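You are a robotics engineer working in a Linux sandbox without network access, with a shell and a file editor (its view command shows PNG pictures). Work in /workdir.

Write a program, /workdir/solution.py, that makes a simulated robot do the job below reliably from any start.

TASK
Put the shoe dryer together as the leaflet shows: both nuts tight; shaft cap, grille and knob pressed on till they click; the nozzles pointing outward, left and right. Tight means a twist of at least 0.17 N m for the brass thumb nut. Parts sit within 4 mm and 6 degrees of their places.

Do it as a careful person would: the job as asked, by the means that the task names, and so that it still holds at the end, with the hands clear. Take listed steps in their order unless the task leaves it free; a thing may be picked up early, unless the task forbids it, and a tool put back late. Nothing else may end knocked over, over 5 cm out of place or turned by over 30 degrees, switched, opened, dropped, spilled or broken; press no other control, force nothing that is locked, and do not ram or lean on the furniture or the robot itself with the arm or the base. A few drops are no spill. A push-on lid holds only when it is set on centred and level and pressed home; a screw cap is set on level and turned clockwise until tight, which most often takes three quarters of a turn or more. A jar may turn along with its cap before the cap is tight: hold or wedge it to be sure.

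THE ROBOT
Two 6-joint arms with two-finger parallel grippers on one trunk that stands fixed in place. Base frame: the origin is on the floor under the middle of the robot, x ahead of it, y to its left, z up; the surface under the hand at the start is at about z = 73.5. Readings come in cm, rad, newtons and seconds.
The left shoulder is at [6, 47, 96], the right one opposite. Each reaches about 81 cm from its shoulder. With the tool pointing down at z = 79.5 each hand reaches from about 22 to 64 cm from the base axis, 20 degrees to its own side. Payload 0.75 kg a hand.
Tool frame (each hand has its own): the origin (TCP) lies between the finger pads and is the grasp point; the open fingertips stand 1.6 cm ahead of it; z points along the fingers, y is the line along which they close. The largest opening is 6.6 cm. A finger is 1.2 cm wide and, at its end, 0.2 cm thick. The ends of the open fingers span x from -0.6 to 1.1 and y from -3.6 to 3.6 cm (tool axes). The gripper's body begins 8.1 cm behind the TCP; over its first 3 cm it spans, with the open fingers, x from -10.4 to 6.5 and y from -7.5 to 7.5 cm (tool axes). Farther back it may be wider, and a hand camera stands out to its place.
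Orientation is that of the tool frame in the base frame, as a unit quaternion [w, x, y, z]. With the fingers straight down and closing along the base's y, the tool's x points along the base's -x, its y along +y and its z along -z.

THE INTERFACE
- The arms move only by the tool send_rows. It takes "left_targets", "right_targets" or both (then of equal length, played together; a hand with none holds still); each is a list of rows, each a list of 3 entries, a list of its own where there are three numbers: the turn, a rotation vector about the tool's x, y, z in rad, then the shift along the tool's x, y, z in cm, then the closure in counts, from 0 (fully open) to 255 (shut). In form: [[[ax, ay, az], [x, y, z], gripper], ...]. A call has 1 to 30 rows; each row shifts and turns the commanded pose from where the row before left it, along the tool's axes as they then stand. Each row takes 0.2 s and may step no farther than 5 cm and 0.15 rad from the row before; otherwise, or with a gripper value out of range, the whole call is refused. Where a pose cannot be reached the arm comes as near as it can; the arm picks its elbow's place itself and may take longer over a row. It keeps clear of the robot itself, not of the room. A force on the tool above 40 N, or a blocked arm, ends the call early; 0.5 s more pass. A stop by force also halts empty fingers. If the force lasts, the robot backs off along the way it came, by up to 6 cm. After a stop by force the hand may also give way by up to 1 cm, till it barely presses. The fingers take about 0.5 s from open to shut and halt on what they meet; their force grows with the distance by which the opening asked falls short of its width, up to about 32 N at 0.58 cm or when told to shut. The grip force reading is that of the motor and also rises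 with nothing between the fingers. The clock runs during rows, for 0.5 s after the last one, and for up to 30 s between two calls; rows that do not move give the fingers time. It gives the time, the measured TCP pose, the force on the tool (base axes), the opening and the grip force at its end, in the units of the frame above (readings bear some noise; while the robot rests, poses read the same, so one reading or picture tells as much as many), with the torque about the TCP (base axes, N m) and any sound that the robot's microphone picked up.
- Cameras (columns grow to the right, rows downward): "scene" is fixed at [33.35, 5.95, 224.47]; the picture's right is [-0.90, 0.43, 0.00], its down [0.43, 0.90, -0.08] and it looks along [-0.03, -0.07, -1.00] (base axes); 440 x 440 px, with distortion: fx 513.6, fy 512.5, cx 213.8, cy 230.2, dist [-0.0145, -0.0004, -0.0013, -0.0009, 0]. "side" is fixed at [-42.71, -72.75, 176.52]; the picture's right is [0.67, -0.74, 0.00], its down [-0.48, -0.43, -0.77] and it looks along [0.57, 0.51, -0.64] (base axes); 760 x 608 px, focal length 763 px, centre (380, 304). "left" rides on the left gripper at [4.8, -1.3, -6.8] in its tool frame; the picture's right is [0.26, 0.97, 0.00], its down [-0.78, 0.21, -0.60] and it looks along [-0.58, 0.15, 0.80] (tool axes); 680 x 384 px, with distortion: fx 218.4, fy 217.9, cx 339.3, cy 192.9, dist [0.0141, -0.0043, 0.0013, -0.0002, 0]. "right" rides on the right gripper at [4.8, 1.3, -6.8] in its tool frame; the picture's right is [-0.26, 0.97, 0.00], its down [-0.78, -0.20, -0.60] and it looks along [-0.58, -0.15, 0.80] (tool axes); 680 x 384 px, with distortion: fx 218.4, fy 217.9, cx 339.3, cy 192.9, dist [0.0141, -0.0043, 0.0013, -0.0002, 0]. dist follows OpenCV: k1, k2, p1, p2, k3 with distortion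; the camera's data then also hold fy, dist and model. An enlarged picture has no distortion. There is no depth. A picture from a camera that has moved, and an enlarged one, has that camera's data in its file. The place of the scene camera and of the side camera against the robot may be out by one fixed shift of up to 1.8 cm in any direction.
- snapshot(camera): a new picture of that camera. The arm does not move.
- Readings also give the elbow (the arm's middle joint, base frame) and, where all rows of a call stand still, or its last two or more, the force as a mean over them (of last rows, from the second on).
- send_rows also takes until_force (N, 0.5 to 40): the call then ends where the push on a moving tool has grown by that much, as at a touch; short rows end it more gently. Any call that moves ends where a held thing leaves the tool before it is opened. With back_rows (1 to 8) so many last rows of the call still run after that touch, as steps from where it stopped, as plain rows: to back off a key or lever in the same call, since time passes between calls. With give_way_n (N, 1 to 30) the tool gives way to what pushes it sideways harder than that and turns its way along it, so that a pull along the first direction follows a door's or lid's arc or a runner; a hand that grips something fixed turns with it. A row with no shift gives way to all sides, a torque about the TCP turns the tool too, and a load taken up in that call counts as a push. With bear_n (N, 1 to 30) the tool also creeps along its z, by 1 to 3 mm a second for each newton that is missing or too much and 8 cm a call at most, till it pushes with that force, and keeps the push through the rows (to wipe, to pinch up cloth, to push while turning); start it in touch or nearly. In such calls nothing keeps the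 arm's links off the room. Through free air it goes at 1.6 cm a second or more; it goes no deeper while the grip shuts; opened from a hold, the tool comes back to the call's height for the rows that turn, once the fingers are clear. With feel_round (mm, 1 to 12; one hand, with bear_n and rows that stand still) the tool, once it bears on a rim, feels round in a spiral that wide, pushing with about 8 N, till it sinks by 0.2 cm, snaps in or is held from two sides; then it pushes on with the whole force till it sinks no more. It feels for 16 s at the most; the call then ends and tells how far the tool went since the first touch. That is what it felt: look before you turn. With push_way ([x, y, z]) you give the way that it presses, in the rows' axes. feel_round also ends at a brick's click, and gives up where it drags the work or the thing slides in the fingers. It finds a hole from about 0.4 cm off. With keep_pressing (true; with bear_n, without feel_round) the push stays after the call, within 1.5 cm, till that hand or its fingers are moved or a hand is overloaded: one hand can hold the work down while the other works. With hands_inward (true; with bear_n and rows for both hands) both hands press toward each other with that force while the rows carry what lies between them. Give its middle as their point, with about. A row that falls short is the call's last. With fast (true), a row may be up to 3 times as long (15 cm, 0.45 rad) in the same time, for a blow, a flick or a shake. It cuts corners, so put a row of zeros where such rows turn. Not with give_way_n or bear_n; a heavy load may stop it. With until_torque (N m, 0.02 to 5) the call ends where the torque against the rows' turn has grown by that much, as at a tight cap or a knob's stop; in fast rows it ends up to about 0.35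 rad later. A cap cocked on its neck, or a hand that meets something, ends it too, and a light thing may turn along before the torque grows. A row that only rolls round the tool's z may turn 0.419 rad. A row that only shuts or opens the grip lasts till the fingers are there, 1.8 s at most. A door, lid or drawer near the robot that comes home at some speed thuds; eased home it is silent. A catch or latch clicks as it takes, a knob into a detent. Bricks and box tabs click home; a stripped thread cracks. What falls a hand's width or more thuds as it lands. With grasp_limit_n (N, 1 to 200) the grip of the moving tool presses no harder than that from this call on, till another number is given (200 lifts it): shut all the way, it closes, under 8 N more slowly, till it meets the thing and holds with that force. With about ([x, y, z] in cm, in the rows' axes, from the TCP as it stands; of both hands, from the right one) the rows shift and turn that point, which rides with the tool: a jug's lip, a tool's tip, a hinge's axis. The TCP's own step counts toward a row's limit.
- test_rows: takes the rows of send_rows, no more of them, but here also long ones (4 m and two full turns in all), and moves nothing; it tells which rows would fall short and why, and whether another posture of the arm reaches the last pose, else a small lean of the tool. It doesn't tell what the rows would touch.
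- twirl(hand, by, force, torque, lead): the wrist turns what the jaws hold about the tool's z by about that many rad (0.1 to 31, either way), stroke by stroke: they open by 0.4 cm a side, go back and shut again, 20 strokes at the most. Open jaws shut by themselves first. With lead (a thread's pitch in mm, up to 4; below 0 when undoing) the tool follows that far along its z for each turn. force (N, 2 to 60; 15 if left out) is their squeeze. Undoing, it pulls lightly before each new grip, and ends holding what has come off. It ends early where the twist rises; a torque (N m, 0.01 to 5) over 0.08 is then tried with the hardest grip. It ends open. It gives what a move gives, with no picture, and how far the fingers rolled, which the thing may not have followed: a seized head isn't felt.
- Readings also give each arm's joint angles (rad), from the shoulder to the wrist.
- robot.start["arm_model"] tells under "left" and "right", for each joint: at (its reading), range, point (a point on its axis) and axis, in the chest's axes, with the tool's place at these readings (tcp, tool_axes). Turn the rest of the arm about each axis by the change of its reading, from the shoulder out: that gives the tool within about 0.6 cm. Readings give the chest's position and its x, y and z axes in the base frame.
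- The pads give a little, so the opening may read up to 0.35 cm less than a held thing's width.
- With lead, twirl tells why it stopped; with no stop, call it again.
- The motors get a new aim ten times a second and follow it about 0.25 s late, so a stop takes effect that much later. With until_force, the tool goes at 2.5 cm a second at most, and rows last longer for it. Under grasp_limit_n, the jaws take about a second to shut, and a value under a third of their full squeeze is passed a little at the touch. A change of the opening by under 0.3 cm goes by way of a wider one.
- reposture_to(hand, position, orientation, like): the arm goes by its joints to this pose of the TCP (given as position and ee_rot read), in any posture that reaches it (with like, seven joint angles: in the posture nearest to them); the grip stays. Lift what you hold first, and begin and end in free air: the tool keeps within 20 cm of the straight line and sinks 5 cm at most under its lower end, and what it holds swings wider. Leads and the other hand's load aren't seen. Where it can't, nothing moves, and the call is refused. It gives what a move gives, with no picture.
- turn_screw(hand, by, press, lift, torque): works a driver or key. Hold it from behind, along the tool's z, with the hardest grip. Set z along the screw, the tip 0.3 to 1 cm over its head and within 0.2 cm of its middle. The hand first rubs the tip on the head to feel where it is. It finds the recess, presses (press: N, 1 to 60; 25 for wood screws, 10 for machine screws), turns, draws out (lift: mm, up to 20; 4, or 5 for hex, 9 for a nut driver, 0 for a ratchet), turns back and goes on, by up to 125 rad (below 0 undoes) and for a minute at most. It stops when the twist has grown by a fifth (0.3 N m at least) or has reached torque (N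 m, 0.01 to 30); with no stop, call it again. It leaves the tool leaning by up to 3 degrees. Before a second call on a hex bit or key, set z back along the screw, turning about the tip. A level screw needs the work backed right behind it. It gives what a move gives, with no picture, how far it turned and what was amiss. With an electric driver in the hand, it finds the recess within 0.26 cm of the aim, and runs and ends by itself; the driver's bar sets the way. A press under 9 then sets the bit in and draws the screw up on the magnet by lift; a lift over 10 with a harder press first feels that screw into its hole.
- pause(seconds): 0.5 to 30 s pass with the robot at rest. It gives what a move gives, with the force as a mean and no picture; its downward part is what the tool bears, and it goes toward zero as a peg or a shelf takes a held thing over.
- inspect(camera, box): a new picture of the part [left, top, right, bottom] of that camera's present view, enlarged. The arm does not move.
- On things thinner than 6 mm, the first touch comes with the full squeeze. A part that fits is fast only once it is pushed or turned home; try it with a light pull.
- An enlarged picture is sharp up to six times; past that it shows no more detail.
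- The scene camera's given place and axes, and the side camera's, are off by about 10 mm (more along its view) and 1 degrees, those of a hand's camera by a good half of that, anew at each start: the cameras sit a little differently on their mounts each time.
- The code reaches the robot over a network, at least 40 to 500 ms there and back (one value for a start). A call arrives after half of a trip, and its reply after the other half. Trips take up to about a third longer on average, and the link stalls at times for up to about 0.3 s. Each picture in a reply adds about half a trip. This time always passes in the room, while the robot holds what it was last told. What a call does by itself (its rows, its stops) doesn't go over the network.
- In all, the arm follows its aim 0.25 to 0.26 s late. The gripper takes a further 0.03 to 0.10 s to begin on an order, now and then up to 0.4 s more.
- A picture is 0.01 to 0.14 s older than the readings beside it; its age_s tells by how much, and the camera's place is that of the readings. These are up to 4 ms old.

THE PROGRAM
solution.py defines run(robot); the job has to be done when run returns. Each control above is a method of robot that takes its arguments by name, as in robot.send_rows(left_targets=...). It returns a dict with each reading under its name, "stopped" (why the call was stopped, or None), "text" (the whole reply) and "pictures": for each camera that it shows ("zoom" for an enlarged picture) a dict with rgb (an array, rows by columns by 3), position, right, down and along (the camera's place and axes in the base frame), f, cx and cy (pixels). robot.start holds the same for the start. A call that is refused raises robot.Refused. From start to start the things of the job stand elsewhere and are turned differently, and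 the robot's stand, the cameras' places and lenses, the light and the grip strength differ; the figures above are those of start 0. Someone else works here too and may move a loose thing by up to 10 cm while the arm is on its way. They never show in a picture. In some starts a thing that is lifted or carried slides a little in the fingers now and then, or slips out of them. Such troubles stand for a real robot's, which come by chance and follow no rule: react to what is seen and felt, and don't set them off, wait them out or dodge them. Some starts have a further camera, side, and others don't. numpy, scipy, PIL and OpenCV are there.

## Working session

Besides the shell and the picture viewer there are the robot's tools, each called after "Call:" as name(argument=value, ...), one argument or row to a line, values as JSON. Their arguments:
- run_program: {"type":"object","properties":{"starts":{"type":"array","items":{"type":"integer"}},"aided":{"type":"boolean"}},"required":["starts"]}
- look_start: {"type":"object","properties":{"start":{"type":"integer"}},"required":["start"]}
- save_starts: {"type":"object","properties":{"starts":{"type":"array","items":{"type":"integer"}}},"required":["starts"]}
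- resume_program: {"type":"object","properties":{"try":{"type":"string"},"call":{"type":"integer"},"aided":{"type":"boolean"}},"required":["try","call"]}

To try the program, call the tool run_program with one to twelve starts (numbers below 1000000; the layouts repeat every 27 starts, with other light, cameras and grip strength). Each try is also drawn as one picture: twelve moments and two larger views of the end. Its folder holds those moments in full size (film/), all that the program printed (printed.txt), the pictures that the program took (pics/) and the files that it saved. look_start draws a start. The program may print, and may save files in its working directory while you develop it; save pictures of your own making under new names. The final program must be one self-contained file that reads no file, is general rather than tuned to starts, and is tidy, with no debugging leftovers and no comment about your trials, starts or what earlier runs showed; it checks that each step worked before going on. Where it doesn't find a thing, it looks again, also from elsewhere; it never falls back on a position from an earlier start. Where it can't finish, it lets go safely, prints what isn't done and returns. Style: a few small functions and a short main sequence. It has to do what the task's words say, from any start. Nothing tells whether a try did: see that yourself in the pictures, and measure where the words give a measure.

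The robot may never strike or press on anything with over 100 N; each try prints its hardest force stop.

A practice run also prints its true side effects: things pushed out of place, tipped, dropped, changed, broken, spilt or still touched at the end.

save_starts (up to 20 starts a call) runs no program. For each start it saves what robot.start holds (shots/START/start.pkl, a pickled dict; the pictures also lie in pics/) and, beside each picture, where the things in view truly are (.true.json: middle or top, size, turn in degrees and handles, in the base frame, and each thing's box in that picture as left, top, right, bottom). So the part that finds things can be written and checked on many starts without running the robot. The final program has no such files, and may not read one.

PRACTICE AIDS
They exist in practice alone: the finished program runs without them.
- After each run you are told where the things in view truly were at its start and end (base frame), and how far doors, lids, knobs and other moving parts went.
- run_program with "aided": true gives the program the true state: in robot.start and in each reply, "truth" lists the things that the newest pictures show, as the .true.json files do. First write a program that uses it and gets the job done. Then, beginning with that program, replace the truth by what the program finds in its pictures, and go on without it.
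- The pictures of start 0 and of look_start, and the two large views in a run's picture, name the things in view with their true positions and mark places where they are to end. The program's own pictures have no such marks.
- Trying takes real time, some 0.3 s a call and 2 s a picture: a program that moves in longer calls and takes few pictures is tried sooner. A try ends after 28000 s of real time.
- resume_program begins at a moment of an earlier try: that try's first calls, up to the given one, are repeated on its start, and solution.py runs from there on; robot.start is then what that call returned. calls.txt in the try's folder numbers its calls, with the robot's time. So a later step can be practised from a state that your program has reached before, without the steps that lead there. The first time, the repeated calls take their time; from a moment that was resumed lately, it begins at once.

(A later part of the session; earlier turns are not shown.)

```bash
cd /workdir; cat src/a_geom.py src/b_models.py
```

```text
import collections
import functools
import itertools
import math

import cv2
import numpy as np
from scipy.interpolate import CubicSpline
from scipy.spatial import ConvexHull
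from scipy.spatial.transform import Rotation

TABLE = 73.5
UP = np.array([0.0, 0.0, 1.0])
DEG = math.pi / 180
inv = np.linalg.inv
norm = np.linalg.norm


# ---------------------------------------------------------------- poses

def pose(place=(0, 0, 0), axes=None):
    T = np.eye(4)
    T[:3, 3] = place
    if axes is not None:
        T[:3, :3] = axes
    return T


def turn(vector):
    return cv2.Rodrigues(np.array(vector, float))[0]


def turn_of(axes):
    return Rotation.from_matrix(axes).as_rotvec()


def cross(a, b):
    return a[..., [1, 2, 0]] * b[..., [2, 0, 1]] - a[..., [2, 0, 1]] * b[..., [1, 2, 0]]


def flat(x, y, z, yaw=0.0):
    return pose((x, y, z), turn((0, 0, yaw)))


def yaw_of(T):
    return math.atan2(T[1, 0] - T[0, 1], T[0, 0] + T[1, 1])


def wrap(angle):
    return (angle + math.pi) % (2 * math.pi) - math.pi


def unit(v):
    return v / np.maximum(norm(v, axis=-1, keepdims=True), 1e-9)


def carry(T, points):
    return np.asarray(points, float) @ T[:3, :3].T + T[:3, 3]


def shifted(T, shift):
    return pose(T[:3, 3] + shift, T[:3, :3])


def nudged(T, step, pivot):
    """T shifted by step[:3] and turned by step[3:] about pivot."""
    R = turn(step[3:])
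    return pose(pivot + step[:3] + R @ (T[:3, 3] - pivot), R @ T[:3, :3])


def offset(T, start, point=(0, 0, 0)):
    """Shift of a body point and turn that lead from start to T."""
    return np.r_[carry(T, point) - carry(start, point), turn_of(T[:3, :3] @ start[:3, :3].T)]


def between(a, b):
    """The shortest turn from direction a to direction b."""
    axis = cross(a, b)
    return turn(unit(axis) * math.atan2(norm(axis), np.dot(a, b)))


def angle_between(a, b):
    return math.atan2(norm(cross(a, b)), np.dot(a, b))


# ---------------------------------------------------------------- shapes

class Hull:
    """A convex solid."""

    def __init__(self, corners, planes=None):
        if planes is None:
            hull = ConvexHull(corners)
            corners = hull.points[hull.vertices]
            planes = np.unique(hull.equations.round(5), axis=0)
        self.corners, self.planes = corners, planes
        self.middle = corners.mean(0)
        self.radius = norm(corners - self.middle, axis=1).max()

    def moved(self, T):
        normals = self.planes[:, :3] @ T[:3, :3].T
        return Hull(carry(T, self.corners), np.c_[normals, self.planes[:, 3] - normals @ T[:3, 3]])

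    def gap(self, points):
        return (points @ self.planes[:, :3].T + self.planes[:, 3]).max(-1)

    def hides(self, points, eye, skin=0.04):
        rays = eye - points
        along = np.clip(((self.middle - points) * rays).sum(1) / (rays * rays).sum(1), 0, 1)
        hidden = norm(points + along[:, None] * rays - self.middle, axis=1) < self.radius
        if hidden.any():
            height = points[hidden] @ self.planes[:, :3].T + self.planes[:, 3] + skin
            rate = rays[hidden] @ self.planes[:, :3].T
            cut = -height / np.where(abs(rate) < 1e-9, 1e-9, rate)
            enter = np.where(rate < 0, cut, 0).max(1)
            hidden[hidden] = np.maximum(enter, 0) < np.where(rate >= 0, cut, 1).min(1)
        return hidden


class Shape:
    """What a thing shows: sharp edges (point, tangent, shade), round sections whose
    outline depends on the view (centre, axis, shade, radius, taper) and solid hulls.
    Shade is 1 where the inner (left) side is the lighter one, -1 the darker, 0 either."""

    def __init__(self, edges=(), sections=(), hulls=()):
        self.edges = np.reshape(edges, (-1, 7))
        self.sections = np.reshape(sections, (-1, 9))
        self.hulls = list(hulls)

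    def __add__(self, other):
        return Shape(np.r_[self.edges, other.edges], np.r_[self.sections, other.sections],
                     self.hulls + other.hulls)

    def moved(self, T):
        def move(rows):
            return np.c_[carry(T, rows[:, :3]), rows[:, 3:6] @ T[:3, :3].T, rows[:, 6:]]
        return Shape(move(self.edges), move(self.sections), [h.moved(T) for h in self.hulls])

    def at(self, *places):
        return sum((self.moved(flat(*p)) for p in places), Shape())

    def corners(self):
        return np.concatenate([h.corners for h in self.hulls] or [self.edges[:, :3]])

    def middle(self):
        return (self.corners.min(0) + self.corners.max(0)) / 2

    def radius(self):
        return norm(self.corners - self.middle, axis=1).max()

    def body(self):
        """Points spread through the inside."""
        points = np.random.default_rng(0).uniform(self.corners.min(0), self.corners.max(0), (1000, 3))
        return points[np.min([h.gap(points) for h in self.hulls], 0) < -0.08][:40]

    def contours(self, eye):
        """Points and tangents of all edges and outlines, as seen from eye."""
        centre, axis, shade, radius, taper = np.split(self.sections, [3, 6, 7, 8], axis=1)
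        rise = ((eye - centre) * axis).sum(1, keepdims=True)
        across = eye - centre - rise * axis
        cos = (radius + taper * rise) / np.maximum(norm(across, axis=1, keepdims=True), 1e-6)
        sin = np.sqrt(np.clip(1 - cos ** 2, 0, 1))
        rows = [self.edges]
        for side in (-1, 1):
            out = cos * unit(across) + side * sin * cross(axis, unit(across))
            point = centre + radius * out
            tangent = unit(cross(eye - point, out - taper * axis))
            rows.append(np.c_[point, tangent, shade][abs(cos[:, 0]) < 0.97])
        return np.concatenate(rows)


def circle(radius, z, shade=0, count=None):
    a = np.linspace(0, 2 * math.pi, count or 16 + 12 * round(radius * 2), endpoint=False)
    return Shape([(radius * math.cos(t), radius * math.sin(t), z, -math.sin(t), math.cos(t), 0, shade) for t in a])


def path(points, shade=0, spacing=0.25):
    shape = Shape()
    for a, b in itertools.pairwise(np.array(points, float)):
        count = max(1, round(norm(b - a) / spacing))
        shape += Shape([(*(a + (k + 0.5) / count * (b - a)), *unit(b - a), shade) for k in range(count)])
    return shape


def rectangle(x, y, z, shade=0, corner=0.0, spacing=0.25):
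    """The level outline from -x to x and -y to y, its corners rounded."""
    angles = np.linspace(0, math.pi / 2, 4 if corner else 1)
    points = [(a * (x - corner) + corner * math.cos(t), b * (y - corner) + corner * math.sin(t), z)
              for k, (a, b) in enumerate([(1, 1), (-1, 1), (-1, -1), (1, -1)]) for t in angles + k * math.pi / 2]
    return path(points + points[:1], shade, spacing)


def solid(*spans):
    return Shape(hulls=[Hull(np.array(list(itertools.product(*spans)), float))])


def block(x, y, low, high, shade=0, spacing=0.25):
    shape = solid((-x, x), (-y, y), (low, high)) + rectangle(x, y, high, shade, 0, spacing)
    for a, b in itertools.product((-x, x), (-y, y)):
        shape += path([(a, b, low), (a, b, high)], 0, spacing)
    return shape


def cone(r0, z0, r1, z1, shade=0, spacing=0.2):
    count = max(1, round((z1 - z0) / spacing))
    steps = (np.arange(count) + 0.5) / count
    sections = [(0, 0, z0 + s * (z1 - z0), 0, 0, 1, shade, r0 + s * (r1 - r0), (r1 - r0) / (z1 - z0)) for s in steps]
    corners = np.r_[circle(r0, z0, 0, 14).edges, circle(r1, z1, 0, 14).edges][:, :3]
    return Shape(sections=sections, hulls=[Hull(corners)])


def rod(radius, low, high, shade=0, spacing=0.2):
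    return cone(radius, low, radius, high, shade, spacing)


def ring(inner, outer, z):
    """A level ring that is lighter than what lies beside it."""
    return circle(inner, z, -1) + circle(outer, z, 1)


def bead(edges, radius, shade=0):
    """A rounded edge whose middle line runs along the given edges."""
    rows = edges.edges
    return Shape(sections=np.c_[rows[:, :6], np.tile((shade, radius, 0), (len(rows), 1))])


def horn(knots, count=28):
    """A bent pipe through the knots (x, z, radius); also the pose of its mouth."""
    curve = CubicSpline(np.linspace(0, 1, len(knots)), knots)
    steps = np.linspace(0, 1, count + 1)
    sections, frames = [], []
    for (x, z, r), (dx, dz, dr) in zip(curve(steps), curve(steps, 1)):
        frames.append(pose((x, 0, z), turn((0, math.atan2(dx, dz), 0))))
        sections.append((x, 0, z, *frames[-1][:3, 2], 0, r, dr / math.hypot(dx, dz)))
    rims = [circle(s[7] - 0.02, 0, 0, 12).moved(T).edges[:, :3] for s, T in zip(sections, frames)]
    hulls = [Hull(np.r_[a, b]) for a, b in itertools.pairwise(rims[::4])]
    return Shape(sections=sections, hulls=hulls), frames[-1]


# ---------------------------------------------------------------- the parts (cm, origin under the middle)

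RIM, DECK, SPIGOT = 6.0, 6.4, 2.0
RINGS = [(9.2, 0), (-9.2, 0)]
GUIDES = [(4.2, 0), (-4.2, 0)]
STUDS = [(0, 5.6), (0, -5.6)]
TIMER = (5.2, -5.2)
SPIGOTS = [(10.2, 4.0), (-10.2, 4.0), (10.2, -4.0), (-10.2, -4.0)]
PEGS = [(x, 0) for x in (-10.65, -3.55, 3.55, 10.65)]
MARKS = {"housing": block(1.49, 1.28, 0.4, 5.12, 1, 0.3).at((5.22, -5.3, 0)),
         "lid": circle(0.435, 0.4, -1).at((*TIMER, 0)), "nut": circle(0.32, 0.9, -1, 30)}
PLATFORM = solid((-20, 17.5), (-61, 61), (76.8, 82.9)) + rod(9, 82.9, 100).at((6, 47, 0), (6, -47, 0))


def at_height(spots, z):
    return [(x, y, z) for x, y in spots]


def pin(radius, low, high, face, shade):
    return rod(radius, low, high - 0.2, shade) + circle(face, high, 1)


def box_shape():
    """The outside of the housing."""
    shape = rectangle(13.35, 7.45, 0.1, -1, 0.9, 0.5) + solid((-13.2, 13.2), (-7.2, 7.2), (0, 0.4))
    for k in (-1, 1):
        shape += solid((-13.0, 13.0), (k * 7.1, k * 7.5), (0.2, 5.85))
        shape += solid((k * 13.1, k * 13.5), (-7.0, 7.0), (0.2, 5.85))
    return shape


def pins_shape():
    """The studs and the timer's shaft."""
    return (pin(0.24, RIM, 7.85, 0.21, 0).at(*at_height(STUDS, 0))
            + pin(0.295, 5.2, 7.3, 0.21, -1).at((*TIMER, 0)))


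def inside_shape():
    """What the open housing shows."""
    corners = [(0.79, 2.72), (0.79, 3.59), (-0.79, 3.59), (-0.79, 2.72), (-0.49, 2.72), (-0.49, 3.31),
               (0.49, 3.31), (0.49, 2.72), (0.79, 2.72)]
    guide = path(at_height(corners, 3.4), 1) + solid((-0.75, 0.75), (3.35, 3.55), (0.4, 3.3))
    return (bead(rectangle(13.3, 7.28, 5.8, 0, 0.65, 0.4), 0.16)
            + ring(2.09, 2.41, 1.5).at(*at_height(RINGS, 0))
            + guide.at(*[(x, y, 0, a) for x, y in GUIDES for a in (0, math.pi)])
            + circle(2.04, 1.53, 1) + pin(0.29, 1.7, 4.75, 0.19, -1)
            + (rod(0.79, 0.4, RIM, -1, 0.4) + circle(0.79, RIM)).at(*at_height(STUDS, 0))
            + MARKS["housing"])


def lid_shape():
    spigot = (rod(1.3, 0.4, 2.15) + cone(1.3, 2.15, 1.19, 2.6) + ring(0.98, 1.19, 2.6) + circle(1.3, 0.4, -1))
    return (solid((-13.5, 13.5), (-7.5, 7.5), (0, 0.4)) + rectangle(13.5, 7.5, 0.4, 1, 0, 0.4)
            + circle(2.37, 0.4, -1) + circle(0.36, 0.4, -1).at(*at_height(STUDS, 0))
            + MARKS["lid"] + spigot.at(*at_height(SPIGOTS, 0)))


def filter_shape():
    frame = path([(0.2, -0.4, 0.79), (2.8, -0.4, 0.79), (2.8, -0.4, 4.36), (0.2, -0.4, 4.36), (0.2, -0.4, 0.79)], -1)
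    return block(3.2, 0.4, 0, 4.8, 1) + frame.at((0, 0, 0), (-3, 0, 0)).at((0, 0, 0, 0), (0, 0, 0, math.pi))


def grille_shape():
    rings = sum((circle(r, 1.17) for r in (2.19, 1.8, 1.59, 1.2, 0.99, 0.6)), Shape())
    return rod(2.8, 0.28, 1.17) + circle(2.8, 0.28) + circle(2.8, 1.17) + rod(2.3, 0, 0.28) + rings


def tube_shape(height):
    shoulder = height - SPIGOT
    return (rod(1.7, 0, shoulder - 0.04, -1) + circle(1.71, 0, -1) + circle(1.68, shoulder - 0.04)
            + rod(1.3, shoulder, height - 0.3) + circle(1.14, height) + circle(1.03, height, -1))


def nozzle_shape():
    pipe, mouth = horn([(-0.03, 2.4, 1.74), (0.275, 4.1, 1.59), (1.125, 5.165, 1.484),
                        (2.67, 5.93, 1.287), (4.21, 6.455, 1.036)])
    opening = circle(0.87, 0.03, -1, 40) + circle(0.98, 0.03, 0, 40)
    return pipe + opening.moved(mouth) + rod(1.72, 0, 2.4) + circle(1.72, 0)


SHAPES = {
    "housing": box_shape() + pins_shape() + inside_shape(),
    "closed housing": box_shape() + pins_shape() + lid_shape().at((0, 0, RIM)),
    "lid": lid_shape(),
    "fan": (Shape(hulls=rod(2.7, 0, 2.2).hulls) + ring(2.09, 2.7, 2.2) + ring(0.35, 0.7, 2.2)
            + circle(2.68, 0) + circle(2.7, 2.0, 1)),
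    "cap": (rod(0.7, 0, 1.2, 0, 0.1) + circle(0.7, 0, 0, 40) + circle(0.7, 1.2, 0, 40)
            + cone(0.7, 1.2, 0.37, 1.5) + circle(0.37, 1.5, 1, 30)),
    "filter": filter_shape(),
    "pot": rod(2.0, 0, 4.0) + circle(1.99, 0.05) + bead(circle(1.8, 3.97), 0.2) + Shape(hulls=rod(1.85, 4, 4.2).hulls),
    "nut": rod(1.19, 0, 0.9, 0, 0.1) + circle(1.19, 0, 0, 50) + circle(1.17, 0.9, 0, 70) + MARKS["nut"],
    "grille": grille_shape(),
    "knob": rod(1.2, 0, 1.35, 0, 0.1) + circle(1.19, 0, 0, 50) + circle(1.14, 1.46, 1, 70),
    "long tube": tube_shape(14.2),
    "short tube": tube_shape(8.2),
    "nozzle": nozzle_shape(),
    "rack": block(12.6, 2.4, 0, 0.8, 1, 0.4) + (rod(1.1, 0.8, 2.0) + circle(1.1, 2.0)).at(*at_height(PEGS, 0)),
    "stand": block(2.7, 3.8, 0, 2.4),
}


def finger_edges(width):
    """The fingers' outline as the hand camera sees it, in the tool frame."""
    shape = Shape()
    for k in (-1, 1):
        corners = [(1.49, 1.58, -1.5), (0.89, 0.15, 1.6), (0.89, 0, 1.6), (-0.12, 0, 1.6), (-2.09, 0.56, -4)]
        shape += path([(x, k * (width / 2 + y), z) for x, y, z in corners], -k, 0.12)
    return shape


FINGER = np.array([(1.6, -0.15, 0.9, 0, 0.2), (-1.5, -1.25, 1.5, 0.1, 1.6),
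                   (-5.5, -2.9, 3.1, 0.2, 3.1), (-8.1, -3, 3, 0.2, 3.1)])
PALM = [((-3, 3), (-8.2, 8.2), (-11, -8)), ((-11, -3), (-2.9, 2.9), (-14.5, -9.6)),
        ((3, 6.7), (-2.7, 2.7), (-11, -6.5)), ((-3.8, 3.8), (-3.8, 3.8), (-24, -11))]
PALM_HULLS = [solid(*spans).hulls[0] for spans in PALM]


def finger_hulls(width, margin=0.0):
    return [Hull(np.array([(x, k * (width / 2 + y), z + margin) for z, x0, x1, y0, y1 in FINGER
                           for x in (x0 - margin, x1 + margin) for y in (y0 - margin, y1 + margin)])) for k in (-1, 1)]


@functools.cache
def hand_points(width):
    """Points on the skin of the hand, in the tool frame; the fingers come first."""
    points = []
    for z in (1.6, 1.1, 0.5, -0.2, -1, -2, -3.2, -4.5, -6):
        x0, x1, y0, y1 = (np.interp(-z, -FINGER[:, 0], column) for column in FINGER.T[1:])
        points += [(x, k * (width / 2 + y), z) for x in np.linspace(x0, x1, 3) for y in (y0, y1) for k in (-1, 1)]
    for spans in PALM:
        grid = itertools.product(*[np.linspace(a, b, 2 + int((b - a) / 2.8)) for a, b in spans])
        points += [p for p in grid if any(v in span for v, span in zip(p, spans))]
    return np.array(points)
```

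```bash
cd /workdir; cat src/c_track.py src/d_chain.py src/e_arm.py
```

```text
# ---------------------------------------------------------------- fitting shapes to pictures

PAD = 48


class Lens:
    """A pinhole camera at a pose."""

    def __init__(self, picture, camera):
        self.f, self.centre = picture["f"], np.array([picture["cx"], picture["cy"]])
        self.size, self.camera, self.eye = np.array(picture["rgb"].shape[1::-1]), camera, camera[:3, 3]

    def local(self, points):
        return (points - self.camera[:3, 3]) @ self.camera[:3, :3]

    def pixels(self, points):
        p = self.local(points)
        return self.centre + self.f * p[..., :2] / np.maximum(p[..., 2:], 0.1)

    def inside(self, points, margin=3):
        at = self.pixels(points)
        return ((at > margin) & (at < self.size - 1 - margin)).all(-1) & (self.local(points)[..., 2] > 1)

    def on_level(self, pixels, z):
        """Where the rays of these pixels meet the height z."""
        flat_rays = (np.asarray(pixels, float) - self.centre) / self.f
        rays = flat_rays @ self.camera[:3, :2].T + self.camera[:3, 2]
        return self.camera[:3, 3] + rays * (z - self.camera[2, 3]) / np.minimum(rays[..., 2:], -0.05)


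class View(Lens):
    """An undistorted picture, its camera's pose and the solids that block it."""

    def __init__(self, picture, camera, blockers=()):
        super().__init__(picture, camera)
        self.rgb, self.blockers, self.maps = np.ascontiguousarray(picture["rgb"]), list(blockers), {}
        light = cv2.GaussianBlur(np.log(self.rgb.astype(np.float32) + 20), (0, 0), 0.9)
        gx, gy = (cv2.Sobel(light, -1, a, 1 - a, scale=1 / 8) for a in (1, 0))
        mean = np.full((1, 3), 1 / 3)
        self.tensor = cv2.merge([cv2.transform(g, mean) for g in (gx * gx, gx * gy, gy * gy)])
        self.slope = cv2.merge([cv2.transform(g, mean) for g in (gx, gy)])
        self.faint = max(0.018, 3.0 * math.sqrt(np.median(self.tensor[::4, ::4, 0])))

    def free(self, points):
        seen = self.inside(points)
        if seen.any():
            aim = unit(points[seen].mean(0) - self.eye)
            spread = math.acos(min(1, (unit(points[seen] - self.eye) @ aim).min()))
            for hull in self.blockers:
                way = hull.middle - self.eye
                far = math.sqrt(way @ way)
                if far < hull.radius or math.acos(min(1, way @ aim / far)) < spread + math.asin(hull.radius / far):
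                    seen[seen] = ~hull.hides(points[seen], self.eye)
        return seen

    def visible(self, shape, T, most=1200):
        """The contour samples of the shape at T (in its own frame) that this view shows."""
        eye = carry(inv(T), self.camera[:3, 3])
        rows = shape.contours(eye)
        rows = rows[self.free(carry(T, rows[:, :3]))]
        rows = rows[abs((unit(rows[:, :3] - eye) * rows[:, 3:6]).sum(1)) < 0.985]
        rows = rows[np.linspace(0, len(rows) - 1, min(len(rows), most)).astype(int)]
        for hull in shape.hulls:
            rows = rows[~hull.hides(rows[:, :3], eye)]
        return rows

    def project(self, rows, T):
        points = carry(T, rows[:, :3])
        at = self.pixels(points)
        along = unit(self.pixels(points + 0.01 * rows[:, 3:6] @ T[:3, :3].T) - at)
        return points, at, np.c_[-along[:, 1], along[:, 0]]

    def sample(self, image, at):
        at = at.astype(np.float32)
        return cv2.remap(image, at[..., 0], at[..., 1], cv2.INTER_LINEAR)

    def contrast(self, tensor, nx, ny):
        """Edge contrast across the normal (nx, ny), less that along it."""
        across = nx * nx * tensor[..., 0] + 2 * nx * ny * tensor[..., 1] + ny * ny * tensor[..., 2]
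        along = tensor[..., 0] + tensor[..., 2] - across
        return np.sqrt(np.maximum(across - 3 * along, 0))

    def nearest_edges(self, at, normals, shades, reach):
        """Per sample: the signed distance to the likeliest edge, and its strength."""
        steps = np.arange(-reach - 1, reach + 2)
        spots = at[:, None] + steps[:, None] * normals[:, None]
        along = 1.5 * np.c_[normals[:, 1], -normals[:, 0]][:, None]
        tensor = sum(self.sample(self.tensor, spots + k * along) for k in (-1, 0, 1)) / 3
        c = self.contrast(tensor, normals[:, :1], normals[:, 1:])
        left, mid, right = c[:, :-2], c[:, 1:-1], c[:, 2:]
        rise = (self.sample(self.slope, spots[:, 1:-1]) * normals[:, None]).sum(2) * shades[:, None]
        strength = (mid / (mid + 0.5 * self.faint)) ** 2 * ((mid > left) & (mid >= right) & (rise <= 0))
        best = np.arange(len(at)), (strength * np.exp(-(steps[1:-1] / (1.3 * reach)) ** 2)).argmax(1)
        fine = 0.5 * (left - right)[best] / np.minimum((left - 2 * mid + right)[best], -1e-9)
        return steps[1:-1][best[1]] + np.clip(fine, -0.5, 0.5), strength[best]

    def edge_maps(self, cell):
        """Coarse, padded maps of edge strength for eight directions."""
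        if cell not in self.maps:
            maps = []
            for a in np.arange(8) * math.pi / 8:
                c = self.contrast(self.tensor, math.cos(a), math.sin(a))
                c = cv2.dilate(c * c / (c * c + 2 * self.faint ** 2), np.ones((cell + 1, cell + 1)))
                maps.append(np.pad(cv2.GaussianBlur(c[cell // 2::cell, cell // 2::cell], (0, 0), 0.6), PAD))
            self.maps[cell] = maps
        return self.maps[cell]

    def best_shifts(self, shape, T, reach, count, paint=None):
        """Scores and poses, shifted across the view by up to reach cm, where the edges
        match best; with a paint mask, also where the body lies on that paint."""
        rows = self.visible(shape, T, 160)
        if len(rows) < 12:
            return []
        points, at, normals = self.project(rows, T)
        scale = self.f / self.local(points)[:, 2].mean()
        cell = int(np.clip(math.sqrt(reach * scale) / 2, 2, 8))
        n = min(math.ceil(reach * scale / cell), PAD - 2)
        maps = self.edge_maps(cell)
        bins = np.round(np.arctan2(normals[:, 1], normals[:, 0]) * 8 / math.pi).astype(int) % 8
        corners = (at // cell).astype(int) + PAD - n
        score = sum(maps[b][v:v + 2 * n + 1, u:u + 2 * n + 1] for b, (u, v) in zip(bins, corners)) / len(at)
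        if paint is not None:
            grid = cell * np.stack(np.meshgrid(*[np.arange(-n, n + 1)] * 2), -1).reshape(-1, 2)
            body = self.sample(paint, self.pixels(carry(T, shape.body))[:, None] + grid)
            score *= body.mean(0).reshape(score.shape) ** 0.5
        peaks = np.argwhere(score == cv2.dilate(score, np.ones((5, 5))))
        peaks = peaks[np.argsort(-score[tuple(peaks.T)])[:count]]
        middle = points.mean(0)
        aims = middle + (peaks[:, ::-1] - n) @ self.camera[:3, :2].T * cell / scale
        return [(score[tuple(p)], pose(self.eye, between(middle - self.eye, aim - self.eye)) @ pose(-self.eye) @ T)
                for p, aim in zip(peaks, aims)]


class Fit:
    """A fitted pose, the share of its edges that were found, and its covariance about the middle."""

    def __init__(self, T, score=0.0, count=0, cover=np.eye(6) * 99, middle=(0, 0, 0)):
        self.T, self.score, self.count, self.cover, self.middle = T, score, count, cover, middle
        self.spread = np.sqrt(np.diag(cover))


def doubt(shift, tilt, axes=np.eye(3)):
    """Information matrix for a pose known to shift (cm) and tilt (degrees) along axes."""
    sigma = np.r_[np.broadcast_to(shift, 3), np.broadcast_to(tilt, 3) * DEG]
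    frame = np.kron(np.eye(2), axes)
    return frame @ np.diag(sigma ** -2.0) @ frame.T


def edge_equations(view, rows, T, pivot, reach):
    points, at, normals = view.project(rows, T)
    miss, strength = view.nearest_edges(at, normals, rows[:, 6], reach)
    p = view.local(points)
    pull = np.c_[normals, -(normals * p[:, :2]).sum(1) / p[:, 2]] * (view.f / p[:, 2:]) @ view.camera[:3, :3].T
    return np.c_[pull, cross(points - pivot, pull)], miss, strength, view.f / p[:, 2]


def refine(shape, views, T, prior, information, reaches=(9, 6, 4, 3, 2, 2)):
    """Move T till the shape's edges lie on those of the views."""
    middle = shape.middle
    for k, reach in enumerate(reaches):
        if k % 2 == 0:
            seen = [(v, rows) for v in views for rows in [v.visible(shape, T)] if len(rows) > 5]
        if not seen:
            return Fit(T)
        pivot = carry(T, middle)
        parts = [edge_equations(v, rows, T, pivot, reach) for v, rows in seen]
        J, miss, strength, scale = (np.concatenate(p) for p in zip(*parts))
        noise = np.hypot(0.6, 0.012 * scale)
        drift, step = offset(T, prior, middle), np.zeros(6)
        for width in (0.6 * reach, 0.35 * reach, 0.2 * reach):
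            weight = strength / (1 + ((miss - J @ step) / np.hypot(width, noise)) ** 2) ** 2
            weight *= 0.15 / (noise ** 2 + 0.01 * reach ** 2)
            H = J.T @ (J * weight[:, None]) + information
            step = np.linalg.solve(H, J.T @ (weight * miss) - information @ drift)
        T = nudged(T, step, pivot)
    score = np.mean(strength * np.exp(-0.5 * ((miss - J @ step) / (1.6 * noise)) ** 2))
    return Fit(T, score, len(miss), inv(H), middle)


def locate(shape, views, prior, information, reach=0.0, tries=3):
    """The best fit within about reach cm of the prior pose."""
    starts = [prior] + ([T for _, T in views[0].best_shifts(shape, prior, reach, tries)] if reach else [])
    fits = [refine(shape, views, T, prior, information) for T in starts]
    most = max(f.count for f in fits)
    return max(fits, key=lambda f: f.score * min(1, f.count / (0.6 * most + 1)))


# ---------------------------------------------------------------- kinematics and calibration

SIDES = ("left", "right")
REACH = 59.7
JOINTS_LOW = np.array([-1.9, -1.2, 0, -1.75, 0.2, -2.9])
JOINTS_HIGH = np.array([1.9, 1.16, 2.85, 1.75, 2.08, 2.9])


def about_y(a):
    c, s = math.cos(a), math.sin(a)
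    return np.array([[c, 0, s], [0, 1, 0], [-s, 0, c]])


def about_z(a):
    c, s = math.cos(a), math.sin(a)
    return np.array([[c, -s, 0], [s, c, 0], [0, 0, 1]])


def camera_pose(picture):
    u, _, v = np.linalg.svd(np.c_[picture["right"], picture["down"], picture["along"]])
    return pose(picture["position"], u @ v)


def read_pose(reply, side):
    w, x, y, z = reply[side + "_ee_rot"]
    return pose(reply[side + "_position"], Rotation.from_quat([x, y, z, w]).as_matrix())


class Chain:
    """One arm's geometry, in the angles swing, shoulder, elbow, roll, pitch and spin."""

    def __init__(self, start, side):
        model = start["arm_model"][side]
        _, shoulder, _, elbow, _, wrist, _ = np.array(model["point"])
        self.shoulder = shoulder + start["chest position"]
        self.upper, self.lower, self.hand = norm(elbow - shoulder), norm(wrist - elbow), norm(model["tcp"] - wrist)
        self.bend = angle_between(UP, elbow - shoulder) - model["at"][1]

    def links(self, q):
        """Elbow, wrist and tool pose."""
        swing = about_z(q[0])
        elbow = self.shoulder + self.upper * (swing @ about_y(q[1] + self.bend))[:, 2]
        forearm = swing @ about_y(q[1] + q[2])
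        wrist = elbow + self.lower * forearm[:, 2]
        axes = forearm @ about_z(q[3]) @ about_y(q[4]) @ about_z(q[5])
        return elbow, wrist, pose(wrist + self.hand * axes[:, 2], axes)

    def tool(self, q):
        return self.links(q)[2]

    def wrist(self, T):
        """Where the wrist is from the shoulder; like joints, it takes one pose or many."""
        return T[..., :3, 3] - self.hand * T[..., :3, 2] - self.shoulder

    def joints(self, T):
        x, y, z = np.moveaxis(self.wrist(T), -1, 0)
        square = x * x + y * y + z * z - self.upper ** 2 - self.lower ** 2
        knee = np.arccos(np.clip(square / (2 * self.upper * self.lower), -1, 1))
        lift = np.arctan2(self.lower * np.sin(knee), self.upper + self.lower * np.cos(knee))
        swing, upper = np.arctan2(y, x), np.arctan2(np.hypot(x, y), z) - lift
        c, s, down, out = np.cos(swing), np.sin(swing), np.cos(upper + knee), np.sin(upper + knee)
        forearm = np.stack([c * down, s * down, -out, -s, c, 0 * c, c * out, s * out, down], -1)
        M = forearm.reshape(*np.shape(c), 3, 3) @ T[..., :3, :3]
        return np.stack([swing, upper - self.bend, knee + self.bend, np.arctan2(M[..., 1, 2], M[..., 0, 2]),
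                         np.arccos(np.clip(M[..., 2, 2], -1, 1)), np.arctan2(M[..., 2, 1], -M[..., 2, 0])], -1)

    def strain(self, T):
        """How awkward a pose is for the arm: infinite where it is out of reach."""
        q, far = self.joints(T), norm(self.wrist(T), axis=-1)
        room = np.minimum(q - JOINTS_LOW, JOINTS_HIGH - q).min(-1)
        cost = 0.6 * np.maximum(far - 57, 0) + 6 * np.maximum(0.3 - room, 0) + 0.1 * np.maximum(25 - far, 0)
        return np.where((room > 0) & (far < REACH), cost, np.inf)


class Calibration:
    """A Kalman filter for the joints' errors, the cameras' mounts and the housing's place."""

    SLOTS = {"left": 0, "right": 15, "scene": 30, "side": 36, "housing": 42}

    def __init__(self, start):
        self.chains = {side: Chain(start, side) for side in SIDES}
        self.mounts = {name: camera_pose(picture) for name, picture in start["pictures"].items()}
        for side in SIDES:
            self.mounts[side] = inv(read_pose(start, side)) @ self.mounts[side]
        arm = np.r_[[0.4] * 3, np.array([0.7] * 3 + [0.6, 0.5, 0.5, 3, 3, 3, 0.4, 0.4, 0.4]) * DEG]
        fixed = [1.2] * 3 + [1.2 * DEG] * 3
        self.state, self.cover = np.zeros(45), np.diag(np.r_[arm, arm, fixed, fixed, 9, 9, 1] ** 2)

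    def errors(self, side, q, state=None):
        """How far the joints truly lie from their readings: zero errors and sag."""
        x = (self.state if state is None else state)[self.SLOTS[side] + 6:]
        pitch = q[1] + q[2]
        sag = (0, x[6] * math.sin(q[1] + 0.2), x[7] * math.sin(pitch), 0, x[8] * math.sin(pitch + q[4]), 0)
        return x[:6] + sag

    def mount(self, name, state=None):
        x = (self.state if state is None else state)[self.SLOTS[name]:]
        return self.mounts[name] @ pose(x[:3], turn(x[3:6]))

    def camera(self, name, q=None, state=None):
        if name not in SIDES:
            return self.mount(name, state)
        return self.chains[name].tool(q + self.errors(name, q, state)) @ self.mount(name, state)

    def housing(self, state=None):
        x, y, yaw = (self.state if state is None else state)[-3:]
        return flat(x, y, TABLE, yaw)

    def doubt_housing(self, shift, yaw, T=None):
        if T is not None:
            self.state[-3:] = *T[:2, 3], yaw_of(T)
        self.cover[-3:, -3:] += np.diag([shift ** 2, shift ** 2, yaw ** 2])

    def update(self, miss, cover):
        """Take in a measurement whose miss(state) should be zero; tell how unlikely it was."""
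        x = self.state.copy()
        for _ in range(2):
            here = miss(x)
            J = np.array([miss(x + d) - here for d in np.eye(len(x)) * 1e-5]).T / 1e-5
            news, spread = J @ (x - self.state) - here, J @ self.cover @ J.T + cover
            surprise = math.sqrt(news @ np.linalg.solve(spread, news))
            gain = self.cover @ J.T @ inv(spread + cover * max(0, surprise - 3.5) ** 2)
            x = self.state + gain @ news
        self.state, self.cover = x, self.cover - gain @ J @ self.cover
        return surprise

    def see_housing(self, name, q, view, fit):
        seen = inv(view.camera) @ fit.T
        return self.update(lambda x: offset(self.camera(name, q, x) @ seen, self.housing(x), fit.middle),
                           4 * fit.cover + inv(doubt(0.04, 0.12)))

    def see_fingers(self, side, view, fit):
        seen = inv(view.camera) @ fit.T
        return self.update(lambda x: offset(self.mount(side, x) @ seen, np.eye(4), fit.middle),
                           4 * fit.cover + inv(doubt(0.02, 0.15)))


# ---------------------------------------------------------------- moving and looking

OPEN = 6.6
STRIDE = np.array([3.5, 3.5, 4, 4, 4, 5.5]) * DEG


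class Trouble(Exception):
    """A step that did not work out."""


def closure_for(width):
    return round(255 * float(np.clip(1 - width / OPEN, 0, 1)))


def steps_between(a, b, size):
    count = max(1, math.ceil(np.max(np.abs(b - a) / size)))
    return [a + (b - a) * k / count for k in range(1, count + 1)]


def line(start, end, spacing):
    step = offset(end, start)
    count = max(1, math.ceil(norm(step[:3]) / spacing), math.ceil(norm(step[3:]) / 0.1))
    return [nudged(start, step * k / count, start[:3, 3]) for k in range(1, count + 1)]


def zoom_box(view, middle, radius):
    """The part of a view that holds a ball, or None where enlarging gains little."""
    half = max(radius * view.f / max(view.local(middle)[2], 1), view.size[1] / 12) * view.size / view.size[1]
    if half[1] > 0.4 * view.size[1]:
        return None
    at = np.clip(view.pixels(middle), half, view.size - 1 - half)
    return [int(v) for v in np.round(np.r_[at - half, at + half])]


class Arm:
    """One arm. Poses given to it and by it are true ones; joint angles are as read."""

    def __init__(self, robot, side, calibration):
        self.robot, self.side, self.calibration = robot, side, calibration
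        self.chain, self.lens = calibration.chains[side], robot.start["pictures"][side]
        self.lag, self.closure, self.load, self.held = np.zeros(6), 0, None, None
        self.note(robot.start)

    def note(self, reply):
        self.reply = reply
        self.q = self.chain.joints(read_pose(reply, self.side))
        self.width = reply[self.side + "_grip_width"]
        self.force = np.array(reply[self.side + "_contact_force"])
        if self.load:
            self.load.T = self.tool() @ self.held

    def tool(self, q=None):
        q = self.q if q is None else q
        return self.chain.tool(q + self.calibration.errors(self.side, q))

    def joints_for(self, T):
        q = self.chain.joints(T)
        return q - self.calibration.errors(self.side, q)

    def send(self, aims, **options):
        """Send the commanded poses that follow the present one as rows."""
        rows, last = [], self.chain.tool(self.q + self.lag)
        for aim in aims:
            for T in line(last, aim, 4.5):
                step, last = inv(last) @ T, T
                rows.append([turn_of(step[:3, :3]).tolist(), step[:3, 3].tolist(), self.closure])
        for k in range(0, len(rows), 30):
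            self.note(self.robot.send_rows(**{self.side + "_targets": rows[k:k + 30]}, **options))
            if self.reply["stopped"]:
                break
        return self.reply["stopped"]

    def play(self, q):
        """How far each joint's aim has to lead before friction lets it follow."""
        return np.array([0.15, 0.25 + 0.017 * norm(self.chain.links(q)[1][:2] - self.chain.shoulder[:2]),
                         0.45, 0.28, 0.33, 0.2]) * DEG

    def follow(self, path, **options):
        """Go through these joint angles, leading each joint by its play."""
        lag, last, run, aims = self.lag, self.q, np.zeros(6), [self.chain.tool(self.q + self.lag)]
        for q in path:
            run, play = np.where(run * (q - last) >= 0, run, 0) + q - last, self.play(q)
            lag = lag.clip(-play, play)
            lag = lag + (np.sign(run) * play - lag) * np.clip(abs(run) / (0.12 * DEG) - 0.3, 0, 1)
            aims.append(self.chain.tool(q + lag))
            last = q
        stopped = self.send(aims[1:], **options)
        if stopped:
            way = unit(aims[-1][:3, 3] - aims[-2][:3, 3])
            here = self.chain.tool(self.q)[:3, 3]
            aim = min(aims[1:], key=lambda T: norm(T[:3, 3] - here))
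            self.lag = self.chain.joints(shifted(aim, way * (way @ (here - aim[:3, 3])))) - self.q
        elif options:
            self.lag = last + lag - self.q
        else:
            self.lag = np.where(abs(run) > 0.6 * DEG, lag, np.clip(last + lag - self.q, -play, play))
        return stopped

    def glide(self, T, spacing=2.0, **options):
        return self.follow([self.joints_for(P) for P in line(self.tool(), T, spacing)], **options)

    def swing(self, T):
        return self.follow(steps_between(self.q, self.joints_for(T), STRIDE))

    def ease(self, T, force):
        """Go straight to T unless something holds the tool back; tell how far is left."""
        for _ in range(3):
            before = norm((T - self.tool())[:3, 3])
            stopped = self.glide(T, 0.5, until_force=force)
            left = norm((T - self.tool())[:3, 3])
            print("   ease", round(before, 2), "left", round(left, 2), self.force, str(stopped)[:40])  #dbg
            if not stopped or left < 0.12 or before - left < 0.25:
                break
        return left

    def settle(self, T, point=(0, 0, 1.6), within=0.07, tries=6):
        """Correct till the tool's point lies over its place; tell the miss."""
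        for k in range(tries + 1):
            miss = offset(T, self.tool(), point)
            if k == tries or norm(miss[:2]) < within and abs(miss[2]) < 0.3 and norm(miss[3:]) < 1.2 * DEG:
                return miss
            self.glide(shifted(T, -UP * miss[2] * (abs(miss[2]) < 0.3)))

    def grip(self, width, **options):
        self.closure = closure_for(width)
        self.send([self.chain.tool(self.q + self.lag)] * 2, **options)

    def hulls(self):
        """Solids that stand for the hand and the arm."""
        elbow, wrist, _ = self.chain.links(self.q)
        hulls = [hull.moved(self.tool()) for hull in finger_hulls(self.width, 0.5) + PALM_HULLS]
        for a, b in ((self.chain.shoulder, elbow), (elbow, wrist)):
            hulls += rod(5, -4, norm(b - a) + 4).moved(pose(a, between(UP, b - a))).hulls
        return hulls

    def camera(self):
        return self.calibration.camera(self.side, self.q)

    def look(self, middle=None, radius=None, kind=View):
        """The hand camera's whole view, or the enlarged part round a ball."""
        height, width = self.lens["rgb"].shape[:2]
        box = None if middle is None else zoom_box(Lens(self.lens, self.camera()), middle, radius)
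        picture = self.robot.inspect(camera=self.side, box=box or [0, 0, width, height])["pictures"]["zoom"]
        return kind(picture, self.camera(), [hull.moved(self.tool()) for hull in finger_hulls(self.width, 0.1)])

    def find_fingers(self):
        """Measure how the camera sits on the hand."""
        for radius, reach, depths in ((99, 1.5, np.arange(-3, 4) * 0.5), (3.5, 0.2, [0])):
            shape, tool = finger_edges(self.width), self.tool()
            view = self.look(carry(tool, (0, 0, 1)), radius)
            view.blockers = []
            fits = [locate(shape, [view], shifted(tool, d * view.camera[:3, 2]), doubt(0.6, 0.8), reach) for d in depths]
            fit = refine(shape, [view], max(fits, key=lambda f: f.score).T, tool, doubt(0.6, 0.8))
            print(self.side, "fingers", round(fit.score, 2), offset(fit.T, tool, (0, 0, 1.6))[:3])  #dbg
            if fit.score < 0.66:
                return False
            self.calibration.see_fingers(self.side, view, fit)
        return True
```

```bash
cd /workdir; cat > mo.py <<'E'
import sys,cv2,numpy as np
# mo.py dir width cols n...
d=sys.argv[1]; w=int(sys.argv[2]); c=int(sys.argv[3]); ims=[]
for n in sys.argv[4:]:
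    im=cv2.imread(f'{d}/o/{int(n):03d}.jpg'); k=w/max(im.shape[:2]); im=cv2.resize(im,None,fx=k,fy=k,interpolation=cv2.INTER_AREA); cv2.putText(im,n,(4,18),0,.6,(0,255,255),2); ims.append(im)
h=max(i.shape[0] for i in ims); ims=[np.pad(i,((0,h-i.shape[0]),(0,w-i.shape[1]),(0,0))) for i in ims]
while len(ims)%c: ims.append(ims[0]*0)
cv2.imwrite('v/a.png',np.vstack([np.hstack(ims[i:i+c]) for i in range(0,len(ims),c)]))
E
rm -f v/a.png; python mo.py runs/013_start19 700 2 9 15 17 18
```

```text
(no output)
```

View /workdir/v/a.png

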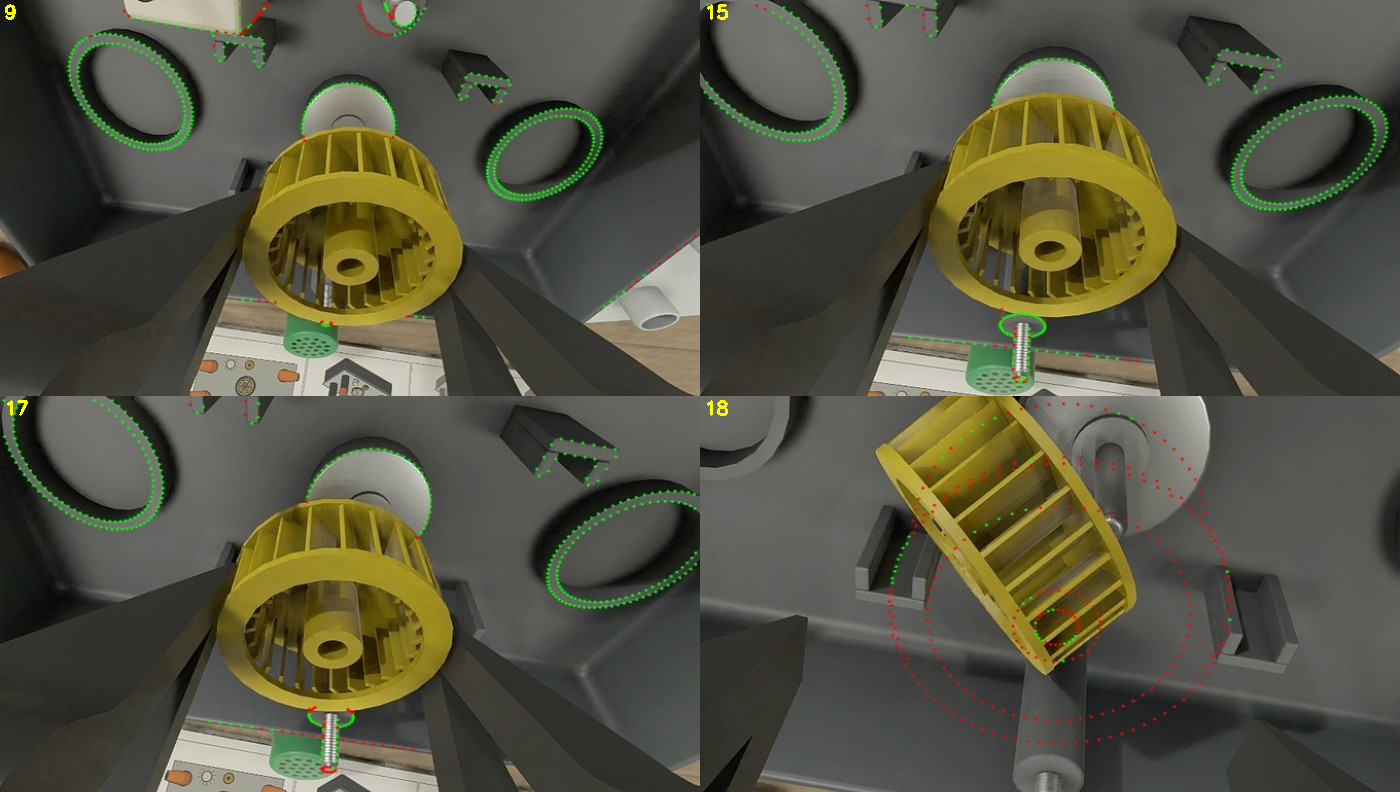

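```bash
cd /workdir; sed -n 40,56p runs/013_start19/calls.txt | cut -c1-420
```

```text
40 95.2 s send_rows
41 98.0 s send_rows
42 98.3 s inspect
43 98.8 s inspect
44 100.4 s send_rows
45 100.5 s inspect
46 102.0 s send_rows
47 102.1 s inspect
48 102.6 s inspect
49 104.4 s send_rows
50 106.0 s send_rows
51 106.2 s inspect
52 107.8 s send_rows
53 109.4 s send_rows
54 109.5 s inspect
55 116.8 s send_rows
56 117.7 s send_rows
```

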